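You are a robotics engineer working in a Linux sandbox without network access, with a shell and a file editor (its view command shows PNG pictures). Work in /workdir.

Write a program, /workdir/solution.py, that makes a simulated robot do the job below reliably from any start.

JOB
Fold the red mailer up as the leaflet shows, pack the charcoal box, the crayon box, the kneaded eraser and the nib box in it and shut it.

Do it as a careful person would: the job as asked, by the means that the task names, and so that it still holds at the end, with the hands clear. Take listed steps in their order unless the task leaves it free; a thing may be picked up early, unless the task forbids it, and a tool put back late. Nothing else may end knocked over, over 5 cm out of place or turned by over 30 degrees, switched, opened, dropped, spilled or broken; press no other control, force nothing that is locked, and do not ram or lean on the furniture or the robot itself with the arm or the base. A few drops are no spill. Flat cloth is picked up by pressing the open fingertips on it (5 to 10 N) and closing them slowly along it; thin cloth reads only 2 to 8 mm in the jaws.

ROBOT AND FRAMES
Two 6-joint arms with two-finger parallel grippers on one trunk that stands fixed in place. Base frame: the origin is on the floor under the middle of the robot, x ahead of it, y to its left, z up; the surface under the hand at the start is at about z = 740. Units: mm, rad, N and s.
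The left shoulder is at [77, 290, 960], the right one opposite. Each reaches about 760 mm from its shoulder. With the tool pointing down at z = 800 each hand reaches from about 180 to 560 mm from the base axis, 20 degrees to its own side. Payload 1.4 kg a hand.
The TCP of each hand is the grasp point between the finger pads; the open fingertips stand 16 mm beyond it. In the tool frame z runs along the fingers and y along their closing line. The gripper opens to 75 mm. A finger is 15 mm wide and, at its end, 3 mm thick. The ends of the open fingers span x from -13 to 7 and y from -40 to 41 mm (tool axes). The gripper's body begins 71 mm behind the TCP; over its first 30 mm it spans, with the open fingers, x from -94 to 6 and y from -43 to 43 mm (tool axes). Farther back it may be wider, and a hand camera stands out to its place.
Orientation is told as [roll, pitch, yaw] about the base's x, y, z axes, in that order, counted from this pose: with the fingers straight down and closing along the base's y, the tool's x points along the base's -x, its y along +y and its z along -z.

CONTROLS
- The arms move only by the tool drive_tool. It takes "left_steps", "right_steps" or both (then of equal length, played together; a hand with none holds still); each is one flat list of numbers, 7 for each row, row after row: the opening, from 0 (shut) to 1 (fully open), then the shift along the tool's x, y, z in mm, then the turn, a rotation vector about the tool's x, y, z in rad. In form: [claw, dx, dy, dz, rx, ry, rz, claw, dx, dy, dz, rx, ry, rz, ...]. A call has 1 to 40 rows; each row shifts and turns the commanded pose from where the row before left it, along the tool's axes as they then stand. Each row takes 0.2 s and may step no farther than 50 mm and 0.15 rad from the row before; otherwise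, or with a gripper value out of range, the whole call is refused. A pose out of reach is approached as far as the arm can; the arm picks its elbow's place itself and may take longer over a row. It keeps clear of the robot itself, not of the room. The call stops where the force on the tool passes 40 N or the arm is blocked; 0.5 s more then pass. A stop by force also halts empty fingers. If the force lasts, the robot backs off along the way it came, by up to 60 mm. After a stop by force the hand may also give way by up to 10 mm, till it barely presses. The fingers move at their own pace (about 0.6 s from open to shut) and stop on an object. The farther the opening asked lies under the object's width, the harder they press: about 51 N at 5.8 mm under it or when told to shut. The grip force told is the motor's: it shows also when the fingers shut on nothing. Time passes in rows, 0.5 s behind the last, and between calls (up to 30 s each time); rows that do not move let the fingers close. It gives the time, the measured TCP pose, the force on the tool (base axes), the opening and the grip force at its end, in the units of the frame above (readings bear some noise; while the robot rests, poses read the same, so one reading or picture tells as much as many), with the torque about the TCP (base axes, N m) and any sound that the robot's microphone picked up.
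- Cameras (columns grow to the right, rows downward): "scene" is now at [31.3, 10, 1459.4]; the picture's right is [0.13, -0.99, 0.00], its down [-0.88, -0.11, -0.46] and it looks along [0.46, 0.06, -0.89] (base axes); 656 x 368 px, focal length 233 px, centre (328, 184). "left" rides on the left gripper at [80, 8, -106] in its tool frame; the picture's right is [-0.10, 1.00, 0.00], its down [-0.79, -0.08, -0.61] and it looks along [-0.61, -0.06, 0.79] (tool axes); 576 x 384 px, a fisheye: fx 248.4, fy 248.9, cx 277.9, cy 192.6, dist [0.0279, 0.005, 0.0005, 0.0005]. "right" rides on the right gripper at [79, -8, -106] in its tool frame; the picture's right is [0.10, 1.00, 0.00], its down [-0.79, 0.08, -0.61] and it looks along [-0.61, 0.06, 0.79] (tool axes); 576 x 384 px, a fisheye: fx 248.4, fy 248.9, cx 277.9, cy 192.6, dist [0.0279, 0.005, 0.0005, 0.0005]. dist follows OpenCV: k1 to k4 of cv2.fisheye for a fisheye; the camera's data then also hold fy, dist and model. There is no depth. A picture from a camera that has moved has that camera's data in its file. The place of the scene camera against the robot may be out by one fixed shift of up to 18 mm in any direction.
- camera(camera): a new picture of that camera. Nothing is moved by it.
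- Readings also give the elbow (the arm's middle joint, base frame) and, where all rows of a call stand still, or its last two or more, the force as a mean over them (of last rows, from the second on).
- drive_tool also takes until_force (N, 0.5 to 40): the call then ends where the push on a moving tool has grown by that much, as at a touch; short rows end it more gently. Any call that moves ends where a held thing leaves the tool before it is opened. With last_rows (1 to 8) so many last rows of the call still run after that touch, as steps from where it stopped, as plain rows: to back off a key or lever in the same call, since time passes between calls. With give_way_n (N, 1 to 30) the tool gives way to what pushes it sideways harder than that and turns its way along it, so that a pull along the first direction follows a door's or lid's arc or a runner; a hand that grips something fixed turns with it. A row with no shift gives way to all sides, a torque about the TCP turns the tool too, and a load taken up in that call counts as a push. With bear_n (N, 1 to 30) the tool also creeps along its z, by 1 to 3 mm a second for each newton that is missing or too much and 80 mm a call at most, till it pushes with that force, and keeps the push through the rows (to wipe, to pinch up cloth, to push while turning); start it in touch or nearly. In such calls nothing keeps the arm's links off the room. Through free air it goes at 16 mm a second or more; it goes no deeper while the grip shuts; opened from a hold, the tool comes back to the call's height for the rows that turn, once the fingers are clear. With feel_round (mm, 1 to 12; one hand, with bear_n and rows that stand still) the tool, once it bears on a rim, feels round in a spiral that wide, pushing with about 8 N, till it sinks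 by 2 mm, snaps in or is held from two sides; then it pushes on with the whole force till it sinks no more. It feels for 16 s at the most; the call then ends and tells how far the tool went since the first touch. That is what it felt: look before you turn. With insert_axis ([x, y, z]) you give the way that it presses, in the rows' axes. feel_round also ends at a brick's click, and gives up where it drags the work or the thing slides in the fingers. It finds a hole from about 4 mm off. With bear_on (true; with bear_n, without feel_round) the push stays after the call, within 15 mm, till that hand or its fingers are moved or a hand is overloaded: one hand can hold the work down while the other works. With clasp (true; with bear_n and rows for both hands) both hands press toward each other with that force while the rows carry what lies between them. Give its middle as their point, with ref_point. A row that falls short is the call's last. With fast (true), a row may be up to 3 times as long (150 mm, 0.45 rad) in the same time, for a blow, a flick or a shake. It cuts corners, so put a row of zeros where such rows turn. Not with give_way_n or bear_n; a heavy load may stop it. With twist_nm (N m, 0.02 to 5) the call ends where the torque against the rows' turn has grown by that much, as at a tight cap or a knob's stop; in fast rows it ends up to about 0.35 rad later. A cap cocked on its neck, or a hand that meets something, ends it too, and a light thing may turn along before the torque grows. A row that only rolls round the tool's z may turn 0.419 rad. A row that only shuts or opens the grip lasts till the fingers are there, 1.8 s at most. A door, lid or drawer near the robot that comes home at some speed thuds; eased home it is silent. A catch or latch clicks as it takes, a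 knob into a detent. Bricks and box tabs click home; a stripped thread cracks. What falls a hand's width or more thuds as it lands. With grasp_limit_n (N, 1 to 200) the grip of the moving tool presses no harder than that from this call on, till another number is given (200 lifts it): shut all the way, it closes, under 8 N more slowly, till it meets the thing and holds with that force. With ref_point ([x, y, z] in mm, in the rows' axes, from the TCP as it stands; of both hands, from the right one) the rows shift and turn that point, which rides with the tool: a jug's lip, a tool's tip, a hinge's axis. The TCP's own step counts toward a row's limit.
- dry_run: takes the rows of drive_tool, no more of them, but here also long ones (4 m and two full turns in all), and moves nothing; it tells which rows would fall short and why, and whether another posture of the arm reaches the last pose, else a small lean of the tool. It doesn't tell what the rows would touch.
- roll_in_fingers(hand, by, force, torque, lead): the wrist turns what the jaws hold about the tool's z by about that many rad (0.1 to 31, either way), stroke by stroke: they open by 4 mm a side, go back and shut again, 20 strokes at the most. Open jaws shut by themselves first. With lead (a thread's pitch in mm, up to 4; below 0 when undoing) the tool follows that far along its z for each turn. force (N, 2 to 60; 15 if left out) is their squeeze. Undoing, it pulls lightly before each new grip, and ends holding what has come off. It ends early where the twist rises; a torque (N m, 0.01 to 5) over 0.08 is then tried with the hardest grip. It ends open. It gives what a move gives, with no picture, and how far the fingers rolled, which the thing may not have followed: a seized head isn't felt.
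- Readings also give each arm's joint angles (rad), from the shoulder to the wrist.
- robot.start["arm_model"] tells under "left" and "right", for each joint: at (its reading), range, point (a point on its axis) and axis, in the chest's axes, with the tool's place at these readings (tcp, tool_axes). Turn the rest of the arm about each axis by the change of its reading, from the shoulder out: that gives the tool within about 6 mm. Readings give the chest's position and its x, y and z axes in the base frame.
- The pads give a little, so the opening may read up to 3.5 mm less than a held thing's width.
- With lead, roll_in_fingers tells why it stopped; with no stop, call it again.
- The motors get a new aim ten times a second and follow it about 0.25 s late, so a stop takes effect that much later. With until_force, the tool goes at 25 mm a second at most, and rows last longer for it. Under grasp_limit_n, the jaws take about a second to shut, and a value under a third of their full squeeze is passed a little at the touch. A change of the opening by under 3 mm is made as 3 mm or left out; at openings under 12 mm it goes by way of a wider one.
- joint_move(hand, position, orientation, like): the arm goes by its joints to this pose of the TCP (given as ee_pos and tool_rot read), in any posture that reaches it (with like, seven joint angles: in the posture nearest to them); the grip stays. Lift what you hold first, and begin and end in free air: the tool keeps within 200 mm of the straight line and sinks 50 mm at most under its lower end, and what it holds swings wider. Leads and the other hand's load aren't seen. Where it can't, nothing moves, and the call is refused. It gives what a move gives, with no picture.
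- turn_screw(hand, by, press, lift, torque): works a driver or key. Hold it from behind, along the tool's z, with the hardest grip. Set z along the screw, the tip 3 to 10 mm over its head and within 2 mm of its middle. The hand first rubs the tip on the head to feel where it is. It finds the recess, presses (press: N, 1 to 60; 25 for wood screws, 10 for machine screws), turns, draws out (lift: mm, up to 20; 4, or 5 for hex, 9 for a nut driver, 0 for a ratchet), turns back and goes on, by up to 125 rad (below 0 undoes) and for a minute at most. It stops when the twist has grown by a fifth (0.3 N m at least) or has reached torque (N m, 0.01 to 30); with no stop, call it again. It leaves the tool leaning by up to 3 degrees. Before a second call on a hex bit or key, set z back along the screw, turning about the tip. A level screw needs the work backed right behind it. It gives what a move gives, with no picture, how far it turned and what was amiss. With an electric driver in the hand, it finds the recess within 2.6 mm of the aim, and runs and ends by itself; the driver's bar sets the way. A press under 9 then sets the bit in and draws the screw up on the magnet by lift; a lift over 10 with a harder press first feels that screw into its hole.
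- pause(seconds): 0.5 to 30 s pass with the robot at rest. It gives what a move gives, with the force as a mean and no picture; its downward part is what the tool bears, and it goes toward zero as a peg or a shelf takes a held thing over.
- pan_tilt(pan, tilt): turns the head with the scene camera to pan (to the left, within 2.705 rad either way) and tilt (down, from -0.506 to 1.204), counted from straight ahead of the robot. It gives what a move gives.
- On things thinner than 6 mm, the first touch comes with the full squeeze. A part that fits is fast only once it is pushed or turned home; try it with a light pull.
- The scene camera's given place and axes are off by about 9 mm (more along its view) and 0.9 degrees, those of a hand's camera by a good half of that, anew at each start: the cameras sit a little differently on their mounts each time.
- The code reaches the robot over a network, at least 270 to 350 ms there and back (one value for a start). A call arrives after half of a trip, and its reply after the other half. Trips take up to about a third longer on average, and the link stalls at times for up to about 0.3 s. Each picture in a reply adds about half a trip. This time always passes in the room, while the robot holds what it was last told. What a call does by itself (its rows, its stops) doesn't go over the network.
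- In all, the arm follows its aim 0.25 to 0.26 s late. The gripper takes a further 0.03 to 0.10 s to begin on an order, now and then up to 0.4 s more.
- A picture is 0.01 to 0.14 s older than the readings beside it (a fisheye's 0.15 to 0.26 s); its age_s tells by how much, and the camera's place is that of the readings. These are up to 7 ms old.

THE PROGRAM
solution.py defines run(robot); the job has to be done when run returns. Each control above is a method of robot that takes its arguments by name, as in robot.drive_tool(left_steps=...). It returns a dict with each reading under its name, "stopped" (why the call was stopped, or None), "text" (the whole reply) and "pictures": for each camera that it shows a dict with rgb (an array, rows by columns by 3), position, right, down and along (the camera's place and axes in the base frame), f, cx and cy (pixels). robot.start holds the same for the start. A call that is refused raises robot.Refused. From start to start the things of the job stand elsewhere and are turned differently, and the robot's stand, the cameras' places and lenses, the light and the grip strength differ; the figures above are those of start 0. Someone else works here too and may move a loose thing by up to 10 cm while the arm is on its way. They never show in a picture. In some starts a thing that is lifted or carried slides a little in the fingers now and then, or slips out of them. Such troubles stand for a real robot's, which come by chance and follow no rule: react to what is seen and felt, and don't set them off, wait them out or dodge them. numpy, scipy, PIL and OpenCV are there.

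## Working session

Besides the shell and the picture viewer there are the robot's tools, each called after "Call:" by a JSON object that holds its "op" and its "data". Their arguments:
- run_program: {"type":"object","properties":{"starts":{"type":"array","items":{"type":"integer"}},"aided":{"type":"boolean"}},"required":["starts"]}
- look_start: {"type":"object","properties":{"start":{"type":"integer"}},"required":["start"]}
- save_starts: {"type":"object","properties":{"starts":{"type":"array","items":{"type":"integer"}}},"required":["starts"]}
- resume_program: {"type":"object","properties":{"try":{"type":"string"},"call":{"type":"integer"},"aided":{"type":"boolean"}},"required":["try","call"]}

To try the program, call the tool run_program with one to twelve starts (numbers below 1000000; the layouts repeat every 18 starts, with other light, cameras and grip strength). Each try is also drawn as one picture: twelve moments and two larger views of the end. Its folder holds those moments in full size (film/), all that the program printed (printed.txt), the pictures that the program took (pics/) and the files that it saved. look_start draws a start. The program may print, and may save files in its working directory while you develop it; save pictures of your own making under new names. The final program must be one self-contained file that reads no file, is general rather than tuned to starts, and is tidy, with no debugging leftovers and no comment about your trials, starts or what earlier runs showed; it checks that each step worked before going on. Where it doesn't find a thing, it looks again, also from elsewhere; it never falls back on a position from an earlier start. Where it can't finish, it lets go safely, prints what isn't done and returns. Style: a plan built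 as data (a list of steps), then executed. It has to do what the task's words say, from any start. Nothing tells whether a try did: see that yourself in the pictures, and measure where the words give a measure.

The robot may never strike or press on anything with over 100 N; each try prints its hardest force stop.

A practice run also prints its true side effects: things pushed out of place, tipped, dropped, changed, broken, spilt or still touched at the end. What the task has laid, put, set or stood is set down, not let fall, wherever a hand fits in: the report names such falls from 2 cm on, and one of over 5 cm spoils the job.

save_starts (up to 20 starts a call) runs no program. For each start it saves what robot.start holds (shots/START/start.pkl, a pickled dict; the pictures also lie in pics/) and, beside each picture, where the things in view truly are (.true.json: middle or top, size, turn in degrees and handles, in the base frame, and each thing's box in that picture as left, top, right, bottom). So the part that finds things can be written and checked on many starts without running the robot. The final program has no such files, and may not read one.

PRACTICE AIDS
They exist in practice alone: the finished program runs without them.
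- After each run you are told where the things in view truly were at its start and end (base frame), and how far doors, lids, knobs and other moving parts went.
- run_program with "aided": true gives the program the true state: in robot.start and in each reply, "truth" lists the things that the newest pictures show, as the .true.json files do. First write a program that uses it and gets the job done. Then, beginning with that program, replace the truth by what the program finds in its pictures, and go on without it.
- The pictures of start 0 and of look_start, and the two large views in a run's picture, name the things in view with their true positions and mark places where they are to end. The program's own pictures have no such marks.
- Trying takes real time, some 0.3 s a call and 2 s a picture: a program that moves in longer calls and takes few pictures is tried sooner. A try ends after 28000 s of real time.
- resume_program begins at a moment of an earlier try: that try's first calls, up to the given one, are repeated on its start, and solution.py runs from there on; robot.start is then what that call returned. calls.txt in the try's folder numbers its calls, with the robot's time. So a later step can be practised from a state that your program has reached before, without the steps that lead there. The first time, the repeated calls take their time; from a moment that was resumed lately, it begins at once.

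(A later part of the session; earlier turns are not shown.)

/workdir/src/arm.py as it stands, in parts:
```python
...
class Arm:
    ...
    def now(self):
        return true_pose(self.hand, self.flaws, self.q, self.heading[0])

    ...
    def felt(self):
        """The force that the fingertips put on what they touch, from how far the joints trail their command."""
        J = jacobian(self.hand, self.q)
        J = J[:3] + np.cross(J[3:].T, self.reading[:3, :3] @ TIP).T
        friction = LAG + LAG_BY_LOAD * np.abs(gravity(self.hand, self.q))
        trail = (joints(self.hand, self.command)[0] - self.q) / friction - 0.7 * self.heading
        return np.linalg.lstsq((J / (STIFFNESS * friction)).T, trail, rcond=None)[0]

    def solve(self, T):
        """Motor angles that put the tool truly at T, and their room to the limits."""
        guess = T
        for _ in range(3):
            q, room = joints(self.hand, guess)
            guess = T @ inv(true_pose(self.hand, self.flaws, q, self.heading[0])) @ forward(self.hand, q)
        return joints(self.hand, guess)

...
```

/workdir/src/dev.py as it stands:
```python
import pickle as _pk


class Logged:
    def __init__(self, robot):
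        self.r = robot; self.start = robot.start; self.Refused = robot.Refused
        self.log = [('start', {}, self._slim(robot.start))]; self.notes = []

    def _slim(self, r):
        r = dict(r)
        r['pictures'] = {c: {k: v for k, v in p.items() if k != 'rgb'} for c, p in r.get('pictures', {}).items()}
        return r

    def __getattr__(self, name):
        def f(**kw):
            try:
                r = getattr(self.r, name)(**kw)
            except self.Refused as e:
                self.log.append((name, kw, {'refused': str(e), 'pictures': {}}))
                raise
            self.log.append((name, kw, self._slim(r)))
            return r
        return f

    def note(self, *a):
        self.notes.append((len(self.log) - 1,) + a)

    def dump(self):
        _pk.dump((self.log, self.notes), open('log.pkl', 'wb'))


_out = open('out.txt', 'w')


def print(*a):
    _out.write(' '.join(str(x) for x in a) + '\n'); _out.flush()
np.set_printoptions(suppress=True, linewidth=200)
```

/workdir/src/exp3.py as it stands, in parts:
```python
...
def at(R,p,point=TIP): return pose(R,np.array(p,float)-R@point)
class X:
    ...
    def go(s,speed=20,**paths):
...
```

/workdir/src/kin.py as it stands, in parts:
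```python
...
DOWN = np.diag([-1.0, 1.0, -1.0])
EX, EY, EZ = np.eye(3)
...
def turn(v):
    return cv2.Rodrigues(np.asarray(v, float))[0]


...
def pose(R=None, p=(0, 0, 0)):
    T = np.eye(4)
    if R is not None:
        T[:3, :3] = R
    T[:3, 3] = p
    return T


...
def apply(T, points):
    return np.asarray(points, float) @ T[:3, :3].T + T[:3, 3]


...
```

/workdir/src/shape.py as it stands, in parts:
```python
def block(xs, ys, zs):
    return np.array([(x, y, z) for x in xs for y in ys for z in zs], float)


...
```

```bash
cd /workdir; sed -i 's/^TABLE, CARD = .*/TABLE, CARD = 740.0, 3.0/' src/model.py; cat > src/m2.py <<'E'
def main(x):
    x.go(right=[pose(DOWN,[300,-300,900])],left=[pose(DOWN,[330,250,900])])
    h='right';a=x.arms[h];spot=np.array([470,-250,740.])
    for w,rx,ry in [(0,0,r) for r in (-40,-30,-20,-12,-6,0,6,12,20,28)]+[(0,r,0) for r in (-60,-45,-30,-15,-7,7,15,30,45,60)]+[(75,r,0) for r in (0,7,15,30,45,60,66)]+[(75,r,0) for r in (-7,-15,-30,-45,-60,-66)]:
        best=None
        for yaw in np.arange(-3.1,3.1,.1):
            R=turn(yaw*EZ)@DOWN@turn(np.radians(rx)*EX)@turn(np.radians(ry)*EY)
            pts=block((-6,7),(-w/2-2.5,w/2+2.5),[16]);low=pts[(pts@R[2]).argmin()]
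            T=at(R,spot,low);room=min(a.solve(T)[1],a.solve(at(R,spot+50*EZ,low))[1],.4)-.02*abs(yaw)-.3*max(0,300-apply(T,[-44,0,-166])[0])/100
            if best is None or room>best[0]: best=(room,R,low)
        _,R,low=best
        x.go(**{h:[w,at(R,spot+45*EZ,low),at(R,spot+8*EZ,low)]});x.go(3,**{h:[(at(R,spot-2*EZ,low),(0,0,-2))]})
        T=a.now();f1=a.felt()
        x.go(3,**{h:[(a.now(),(0,0,-10))]});T2=a.now()
        print(w,rx,ry,'d',(-T[2,:3]).round(3),'h %.2f'%(T[2,3]-740),'model %.2f'%(apply(T,low)[2]-740),'F %.1f'%f1[2],'more %.2f'%(apply(T2,low)[2]-740),'F %.1f'%a.felt()[2])
        x.go(**{h:[at(R,spot+45*EZ,low)]})
E
./build.sh kin.py cam.py model.py calib.py shape.py arm.py dev.py cal1.py exp3.py m2.py; python3 tools/check.py
```

```text
43 ['right'] arms 99 upper upper stand 99 upper low -2 body room 0.40
44 ['right'] arms 99 upper upper stand 99 upper low -2 body room 0.40
45 ['right'] arms 99 upper upper stand 99 upper low 8 body room 0.41
79 ['right'] arms 99 upper upper stand 99 upper low -2 body room 0.47
80 ['right'] arms 99 upper upper stand 99 upper low -2 body room 0.47
81 ['right'] arms 99 upper upper stand 99 upper low 8 body room 0.47
107 ['right'] arms 99 upper upper stand 99 upper low 7 f+2 room 0.41
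108 ['right'] arms 99 upper upper stand 99 upper low 7 f+2 room 0.41
131 ['right'] arms 99 upper upper stand 99 upper low 7 f-2 room 0.40
132 ['right'] arms 99 upper upper stand 99 upper low 7 f-2 room 0.40
ok 133
```

```bash
cd /workdir && ls -la . src tools runs && cat build.sh && wc -l src/*.py tools/*.py
```

```text
.:
total 68
drwxr-xr-x  8 agent agent  4096 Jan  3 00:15 .
drwxr-xr-x 22 root  root   4096 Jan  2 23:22 ..
-rwxr-xr-x  1 agent agent    55 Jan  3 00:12 build.sh
-rw-r--r--  1 agent agent   730 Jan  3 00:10 geo0.py
drwxr-xr-x  2 agent agent  4096 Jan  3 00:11 pics
drwxr-xr-x 10 agent agent  4096 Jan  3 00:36 runs
drwxr-xr-x 20 agent agent  4096 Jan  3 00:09 shots
-rw-r--r--  1 agent agent 25413 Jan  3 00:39 solution.py
drwxr-xr-x  2 agent agent  4096 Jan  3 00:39 src
drwxr-xr-x  3 agent agent  4096 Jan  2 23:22 start0
drwxr-xr-x  2 agent agent  4096 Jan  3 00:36 tools

runs:
total 40
drwxr-xr-x 10 agent agent 4096 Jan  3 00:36 .
drwxr-xr-x  8 agent agent 4096 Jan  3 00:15 ..
drwxr-xr-x  4 agent agent 4096 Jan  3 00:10 002_start1
drwxr-xr-x  4 agent agent 4096 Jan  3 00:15 003_start1
drwxr-xr-x  4 agent agent 4096 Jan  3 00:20 004_start1
drwxr-xr-x  4 agent agent 4096 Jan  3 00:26 005_start1
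drwxr-xr-x  4 agent agent 4096 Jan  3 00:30 006_start1
drwxr-xr-x  4 agent agent 4096 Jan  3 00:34 007_start1
drwxr-xr-x  4 agent agent 4096 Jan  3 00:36 008_start1
drwxr-xr-x  4 agent agent 4096 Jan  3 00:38 009_start1

src:
total 64
drwxr-xr-x 2 agent agent 4096 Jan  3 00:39 .
drwxr-xr-x 8 agent agent 4096 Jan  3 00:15 ..
-rw-r--r-- 1 agent agent 3104 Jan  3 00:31 arm.py
-rw-r--r-- 1 agent agent 1532 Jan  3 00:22 cal1.py
-rw-r--r-- 1 agent agent 6350 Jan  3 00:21 calib.py
-rw-r--r-- 1 agent agent 1367 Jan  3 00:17 cam.py
-rw-r--r-- 1 agent agent 1078 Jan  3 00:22 dev.py
-rw-r--r-- 1 agent agent 2080 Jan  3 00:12 exp1.py
-rw-r--r-- 1 agent agent 1899 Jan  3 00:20 exp2.py
-rw-r--r-- 1 agent agent 2456 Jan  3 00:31 exp3.py
-rw-r--r-- 1 agent agent 3234 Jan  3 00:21 kin.py
-rw-r--r-- 1 agent agent 1918 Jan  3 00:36 m1.py
-rw-r--r-- 1 agent agent 1227 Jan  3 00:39 m2.py
-rw-r--r-- 1 agent agent 3531 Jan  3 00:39 model.py
-rw-r--r-- 1 agent agent 1534 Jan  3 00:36 shape.py

tools:
total 24
drwxr-xr-x 2 agent agent 4096 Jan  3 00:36 .
drwxr-xr-x 8 agent agent 4096 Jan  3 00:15 ..
-rw-r--r-- 1 agent agent 1585 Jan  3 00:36 check.py
-rw-r--r-- 1 agent agent 1209 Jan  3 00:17 common.py
-rw-r--r-- 1 agent agent 1275 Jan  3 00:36 mock.py
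-rw-r--r-- 1 agent agent 1451 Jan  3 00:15 mont.py
#!/bin/bash
cd /workdir/src; cat "$@" > ../solution.py
   74 src/arm.py
    2 src/cal1.py
  134 src/calib.py
   32 src/cam.py
   37 src/dev.py
   47 src/exp1.py
   42 src/exp2.py
   43 src/exp3.py
   98 src/kin.py
   34 src/m1.py
   16 src/m2.py
   78 src/model.py
   30 src/shape.py
   29 tools/check.py
   26 tools/common.py
   24 tools/mock.py
   24 tools/mont.py
  770 total
```

```bash
cd /workdir && cat src/kin.py src/cam.py src/model.py src/calib.py
```

```text
import numpy as np
import cv2
from scipy.ndimage import gaussian_filter1d
from scipy.spatial.transform import Rotation as Rot

HANDS = ('left', 'right')
SIDE = {'left': 1.0, 'right': -1.0}
DOWN = np.diag([-1.0, 1.0, -1.0])
EX, EY, EZ = np.eye(3)
UPPER, FORE, FORE_BEND, WRIST, PALM, CRANK = 264.0, 252.2, 0.2402, 74.0, 166.3, 44.0
Q_LOW = np.array([-2.58, -1.53, 0.04, -1.53, 0.04, -2.05])
Q_HIGH = np.array([3.01, 2.05, 3.05, 1.53, 3.10, 2.05])


def unit(v):
    v = np.asarray(v, float)
    return v / np.linalg.norm(v)


def turn(v):
    return cv2.Rodrigues(np.asarray(v, float))[0]


def rotvec(R):
    return Rot.from_matrix(R).as_rotvec()


def pose(R=None, p=(0, 0, 0)):
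    T = np.eye(4)
    if R is not None:
        T[:3, :3] = R
    T[:3, 3] = p
    return T


def inv(T):
    return pose(T[:3, :3].T, -T[:3, :3].T @ T[:3, 3])


def apply(T, points):
    return np.asarray(points, float) @ T[:3, :3].T + T[:3, 3]


def read_pose(reply, hand):
    return pose(Rot.from_euler('xyz', reply[hand + '_tool_rot']).as_matrix() @ DOWN, reply[hand + '_ee_pos'])


def chain(hand, q):
    """Tool pose, joint axes and points on them for six joint angles."""
    s = SIDE[hand]
    out = np.array([np.cos(q[0]), -s * np.sin(q[0]), 0.0])
    n = np.array([-out[1], out[0], 0.0])

    def way(a):
        return np.sin(a) * out + np.cos(a) * EZ
    foot = np.array([60.0, 300.0 * s, 960.0])
    shoulder = foot + 20.0 * out
    elbow = shoulder + UPPER * way(q[1])
    wrist = elbow + FORE * way(q[1] + q[2] - FORE_BEND)
    pitch = q[1] + q[2] + q[3]
    d, a = way(pitch), way(pitch - np.pi / 2)
    knuckle = wrist + WRIST * d
    R = turn(s * a * (q[4] - np.pi / 2)) @ np.column_stack([-a, n, d]) @ turn(-s * q[5] * EZ)
    T = pose(R, knuckle + PALM * R[:, 2] + CRANK * R[:, 0])
    axes = np.array([-s * EZ, n, n, n, s * a, -s * R[:, 2]])
    return T, axes, np.array([foot, shoulder, elbow, wrist, knuckle, knuckle])


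def forward(hand, q):
    return chain(hand, q)[0]


def jacobian(hand, q):
    T, axes, points = chain(hand, q)
    return np.vstack([np.cross(axes, T[:3, 3] - points).T, axes.T])


def joints(hand, T):
    """Joint angles for a tool pose and how far (rad) they are from the nearest limit."""
    s = SIDE[hand]
    R = T[:3, :3]
    k = T[:3, 3] - PALM * R[:, 2] - CRANK * R[:, 0] - np.array([60.0, 300.0 * s, 960.0])
    out = unit([k[0], k[1], 0.0])
    n = np.array([-out[1], out[0], 0.0])
    pitch = np.arctan2(R[:, 2] @ out, R[2, 2]) % (2 * np.pi)
    d = np.sin(pitch) * out + np.cos(pitch) * EZ
    a = -np.cos(pitch) * out + np.sin(pitch) * EZ
    swing = np.arcsin(np.clip(R[:, 2] @ n, -1, 1))
    rest = (turn(a * swing) @ np.column_stack([-a, n, d])).T @ R
    w = k - WRIST * d - 20.0 * out
    r = np.linalg.norm(w)
    c = (r * r - UPPER ** 2 - FORE ** 2) / (2 * UPPER * FORE)
    bend = np.arccos(np.clip(c, -1, 1))
    q1 = np.arctan2(w @ out, w[2]) - np.arctan2(FORE * np.sin(bend), UPPER + FORE * np.cos(bend))
    q2 = bend + FORE_BEND
    q = np.array([-s * np.arctan2(out[1], out[0]), q1, q2, pitch - q1 - q2,
                  np.pi / 2 + s * swing, -s * np.arctan2(rest[1, 0], rest[0, 0])])
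    return q, min((q - Q_LOW).min(), (Q_HIGH - q).min(), (UPPER + FORE - 8.0 - r) / 200.0)
def camera_pose(picture):
    u, _, vt = np.linalg.svd(np.column_stack([picture['right'], picture['down'], picture['along']]))
    return pose(u @ vt, picture['position'])


def project(picture, p):
    """Pixels of points that are given in the camera's own axes."""
    r = np.maximum(np.hypot(p[..., 0], p[..., 1]), 1e-9)
    if 'dist' in picture:
        t = np.arctan2(r, p[..., 2])
        k, t2 = picture['dist'], t * t
        scale = t * (1 + t2 * (k[0] + t2 * (k[1] + t2 * (k[2] + t2 * k[3])))) / r
    else:
        scale = 1.0 / np.maximum(p[..., 2], 1e-3)
    return np.stack([picture['cx'] - 0.5 + picture['f'] * scale * p[..., 0],
                     picture['cy'] - 0.5 + picture.get('fy', picture['f']) * scale * p[..., 1]], -1)


def rays(picture, pixels):
    """Unit directions, in the camera's own axes, of pixels."""
    pixels = np.asarray(pixels, float)
    x = (pixels[..., 0] + 0.5 - picture['cx']) / picture['f']
    y = (pixels[..., 1] + 0.5 - picture['cy']) / picture.get('fy', picture['f'])
    d = np.maximum(np.hypot(x, y), 1e-9)
    if 'dist' in picture:
        t, k = d.copy(), picture['dist']
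        for _ in range(8):
            t2 = t * t
            t = d / (1 + t2 * (k[0] + t2 * (k[1] + t2 * (k[2] + t2 * k[3]))))
    else:
        t = np.arctan(d)
    return np.stack([x / d * np.sin(t), y / d * np.sin(t), np.cos(t)], -1)
TABLE, CARD = 740.0, 3.0


def mirrored(half):
    return half + [(-x, y) for x, y in half[::-1]]


def blank():
    """The mailer's panels, flat: name -> parent, point on the crease, crease axis, outline."""
    panels = {
        'floor': (None, (0, 0), EX, mirrored([(98.2, -51.6), (98.2, 51.6)])),
        'front': ('floor', (0, -51.6), -EX,
                  mirrored([(4, -93.6), (9, -97.5), (10.5, -103.7), (94.8, -103.7), (94.8, -51.6)])),
        'back': ('floor', (0, 51.6), EX, mirrored([(94.8, 51.6), (94.8, 104.5)])),
        'lid': ('back', (0, 104.5), EX, mirrored([(86.9, 104.5), (86.9, 203.8)])),
        'tuck': ('lid', (0, 203.8), EX,
                 mirrored([(82.3, 203.8), (81.6, 232.0), (77.5, 241.0), (69.5, 247.3), (60.0, 249.4)])),
    }
    ear = [(94.8, 54.7), (138.0, 54.7), (141.5, 58.0), (141.5, 85.9), (115.4, 100.8), (94.8, 101.5)]
    for tag, s in (('L', -1), ('R', 1)):
        for name, parent, crease, outline in (
                ('front ear', 'front', 94.8, [(x, -y) for x, y in ear[::-1]]),
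                ('back ear', 'back', 94.8, ear),
                ('outer', 'floor', 98.2, [(98.2, -52.6), (151.2, -52.6), (151.2, 52.6), (98.2, 52.6)]),
                ('top', 'outer ' + tag, 151.2, [(151.2, -48.8), (158.2, -48.6), (158.2, 48.6), (151.2, 48.8)]),
                ('inner', 'top ' + tag, 158.2, [(158.2, -48.6), (207.9, -45.5), (207.9, 45.5), (158.2, 48.6)]),
                ('wing', 'lid', 86.9, [(86.9, 107.5), (99.3, 109.6), (113.4, 121.4), (130.0, 147.4),
                                       (130.0, 181.0), (86.9, 196.4)])):
            panels[name + ' ' + tag] = (parent, (s * crease, 0), -s * EY, [(s * x, y) for x, y in outline[::s]])
    return {name: (parent, np.array([*at, 0.0]), axis, np.array([(x, y, 0.0) for x, y in outline]))
            for name, (parent, at, axis, outline) in panels.items()}


PANELS = blank()


def frames(angles):
    """Each panel's flat coordinates -> the box's axes (origin on the table), for crease angles in degrees."""
    out = {}
    for name, (parent, at, axis, _) in PANELS.items():
        if parent is None:
            out[name] = pose(None, (0, 0, CARD / 2))
        else:
            R = turn(axis * np.radians(angles.get(name, 0.0)))
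            out[name] = out[parent] @ pose(R, at - R @ at)
    return out


def on_table(x, y, yaw):
    return pose(turn(yaw * EZ), (x, y, TABLE))


def place_of(T):
    return np.array([T[0, 3], T[1, 3], np.arctan2(T[1, 0], T[0, 0])])


def along_outline(outline, step, margin):
    """Points along a panel's outline, and the outline's direction at each."""
    points, ways = [], []
    for a, b in zip(outline, np.roll(outline, -1, 0)):
        length = np.linalg.norm(b - a)
        if length > 2 * margin:
            t = np.linspace(margin, length - margin, int(length / step) + 2)
            points.append(a + t[:, None] * (b - a) / length)
            ways.append(np.tile((b - a) / length, (len(t), 1)))
    return np.vstack(points), np.vstack(ways)


def flat_edges():
    """Points on the cut edge of the flat blank's upper face, and the edge's direction."""
    points, ways = [np.vstack(x) for x in zip(*[along_outline(p[3], 5.0, 3.0) for p in PANELS.values()])]
    beyond = points + 5.0 * np.cross(ways, EZ)
    free = np.array([all(cv2.pointPolygonTest(p[3][:, :2].astype(np.float32), (float(x), float(y)), True) < -3.5
                         for p in PANELS.values()) for x, y, _ in beyond])
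    return points[free] + CARD * EZ, ways[free]


FLAT_EDGES = flat_edges()
LINK_MASS = np.array([1.5, 1.0, 0.45, 0.4, 0.6])
SAG = np.array([0.0, 1.0, 0.3, 5.0, 5.0, 0.0]) * 1e-3
FLAWS = {'zero': (np.zeros(6), [0.015, 0.012, 0.012, 0.04, 0.04, 0.02]),
         'sag': (SAG, [1e-5, 5e-4, 8e-4, 3e-3, 3e-3, 1e-5]),
         'play': (np.array([-2.2, 0, 0, 1.8, 1.2, 3.0]) * 1e-3, [8e-4, 1e-5, 1e-5, 1e-3, 1e-3, 2e-3]),
         'stand': (np.zeros(6), [0.005, 0.005, 0.005, 6, 6, 3]),
         'mount': (np.zeros(6), [0.008, 0.008, 0.008, 4, 4, 4]),
         'lens': (np.zeros(3), [1.5, 1.5, 1.0])}
FLAW_MEAN, FLAW_SPREAD = [np.concatenate([v[i] for v in FLAWS.values()]) for i in (0, 1)]
FINGERTIPS = np.array([[2.0, -38.5, 16.0], [2.0, 38.5, 16.0]])


def twist(x):
    return pose(turn(x[:3]), x[3:6])


def gravity(hand, q):
    """The torque (N m) that the arm's own weight puts on each joint."""
    T, axes, at = chain(hand, q)
    centres = np.array([(at[1] + at[2]) / 2, (at[2] + at[3]) / 2, 0.2 * at[3] + 0.8 * at[4],
                        at[4] + 20 * T[:3, 2], at[4] + 75 * T[:3, 2] + 8 * T[:3, 0]])
    load = np.triu(np.ones((6, 5)), -1) * LINK_MASS
    lever = load @ centres - load.sum(1)[:, None] * at
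    return 9.81e-3 * (axes[:, 1] * lever[:, 0] - axes[:, 0] * lever[:, 1])


def true_pose(hand, flaws, q, heading=0.0, weight=None):
    """Where the tool truly is when the motors read q; heading is the way the first joint last went."""
    weight = gravity(hand, q) if weight is None else weight
    lean = np.tanh(weight / 0.05)
    lean[0] = heading
    middle = pose(None, (400, 0, TABLE))
    return (middle @ twist(flaws[18:24]) @ inv(middle)
            @ forward(hand, q + flaws[:6] + flaws[6:12] * weight + flaws[12:18] * lean))


def with_lens(picture, lens):
    return dict(picture, cx=picture['cx'] + lens[0], cy=picture['cy'] + lens[1], f=picture['f'] + lens[2],
                fy=picture.get('fy', picture['f']) + lens[2])


def slopes(f, x, steps):
    r = f(x)
    return r, np.column_stack([(f(x + d) - r) / s for d, s in zip(np.diag(steps), steps)])


def sample(image, pixels, border=0):
    flat = np.asarray(pixels, np.float32).reshape(len(pixels), -1, 2)
    out = cv2.remap(image, flat, None, cv2.INTER_LINEAR, borderValue=border)
    return out.reshape(pixels.shape[:-1] + image.shape[2:])


def redness(picture):
    rgb = picture['rgb'].astype(np.float32)
    return rgb[..., 0] - (rgb[..., 1] + rgb[..., 2]) / 2


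def red_mask(picture):
    r, g, b = cv2.split(cv2.GaussianBlur(picture['rgb'].astype(np.float32), (0, 0), 0.8))
    return (r > 1.45 * g + 6) & (r > 1.35 * b + 6) & (g - b < 0.2 * (r - b) + 4)


def edge_normals(picture, points, ways):
    pixels = project(picture, points)
    d = project(picture, points + 0.5 * ways) - pixels
    return pixels, np.column_stack([-d[:, 1], d[:, 0]]) / np.maximum(np.linalg.norm(d, axis=1), 1e-9)[:, None]


def find_edges(red, clear, pixels, normals, window):
    """For each pixel, the sharpest end of red along its outward normal, and whether there is one."""
    t = np.arange(-window - 3, window + 3.1, 0.25)
    profile = sample(red, pixels[:, None] + t[None, :, None] * normals[:, None])
    fall = -4 * gaussian_filter1d(profile, 5, axis=1, order=1)[:, 12:-12]
    best = fall.argmax(1)
    found = pixels + (t[12:-12][best] - 0.25)[:, None] * normals
    good = (fall.max(1) > 6) & (best > 0) & (best < fall.shape[1] - 1)
    return found, good & (sample(clear, found) > 0.99) & (sample(clear, pixels) > 0.99)


def fit_flat(picture, clear, seen, windows):
    """Refines the flat blank's pose in a camera's axes; gives it with its weights, or None."""
    points, ways = FLAT_EDGES
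    red = redness(picture)
    for window in windows:
        pixels, normals = edge_normals(picture, apply(seen, points), ways @ seen[:3, :3].T)
        found, good = find_edges(red, clear, pixels, normals, window)
        if good.sum() < 60:
            return None

        def miss(x):
            at = project(with_lens(picture, x[6:]), apply(twist(x) @ seen, points[good]))
            return ((at - found[good]) * normals[good]).sum(1)
        for _ in range(4):
            r, J = slopes(miss, np.zeros(9), [1e-5] * 3 + [1e-3] * 6)
            w = 1 / (1 + (r * 8 / window) ** 2)
            H = (J.T * w) @ J
            seen = twist(-np.linalg.solve(H[:6, :6] + 1e-3 * np.eye(6), (J.T * w)[:6] @ r)) @ seen
    if (np.abs(r) < 1.0).sum() < max(60, 0.6 * good.sum()):
        return None
    spread = np.linalg.inv(H + 1e-6 * np.eye(9)) * 0.3 ** 2 + np.diag([1.1e-3] * 3 + [0.3] * 3 + [0.01] * 3) ** 2
    return seen, np.linalg.cholesky(np.linalg.inv(spread)).T


def calibrate(views, tips, places):
    """Fits both arms' flaws and the blank's places to the views of the flat blank and of the fingertips."""
    n = len(FLAW_MEAN)
    mean = np.concatenate([FLAW_MEAN, FLAW_MEAN] + list(places))
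    spread = np.concatenate([FLAW_SPREAD, FLAW_SPREAD] + [[40, 40, 0.1]] * len(places))
    x = mean.copy()
    for round_ in range(4):
        H, g, misses = np.diag(spread ** -2.0), (x - mean) / spread ** 2, []
        for view in views:
            hand, weight = view['hand'], gravity(view['hand'], view['q'])

            def miss(y):
                camera = true_pose(hand, y, view['q'], view['heading'], weight) @ twist(y[24:30]) @ view['mount']
                off = inv(camera) @ on_table(*y[n:]) @ inv(view['seen'])
                return view['weights'] @ np.r_[cv2.Rodrigues(off[:3, :3])[0].ravel(), off[:3, 3], y[30:33]]
            at = np.r_[np.arange(n) + n * HANDS.index(hand), np.arange(3) + 2 * n + 3 * view['place']]
            r, J = slopes(miss, x[at], spread[at] * 1e-2)
            w = 1.0 if round_ < 2 else 1 / (1 + r @ r / 60)
            H[np.ix_(at, at)] += w * J.T @ J
            g[at] += w * J.T @ r
            misses.append(np.linalg.norm(r))
        for hand, (picture, mount, pixels) in tips.items():
            def miss(y):
                return (project(with_lens(picture, y[6:]), apply(inv(twist(y) @ mount), FINGERTIPS))
                        - pixels).ravel() / 0.5
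            at = np.arange(24, 33) + n * HANDS.index(hand)
            r, J = slopes(miss, x[at], spread[at] * 1e-2)
            H[np.ix_(at, at)] += J.T @ J
            g[at] += J.T @ r
        x = x - np.linalg.solve(H, g)
    return dict(zip(HANDS, x[:2 * n].reshape(2, n))), list(x[2 * n:].reshape(-1, 3)), misses
```

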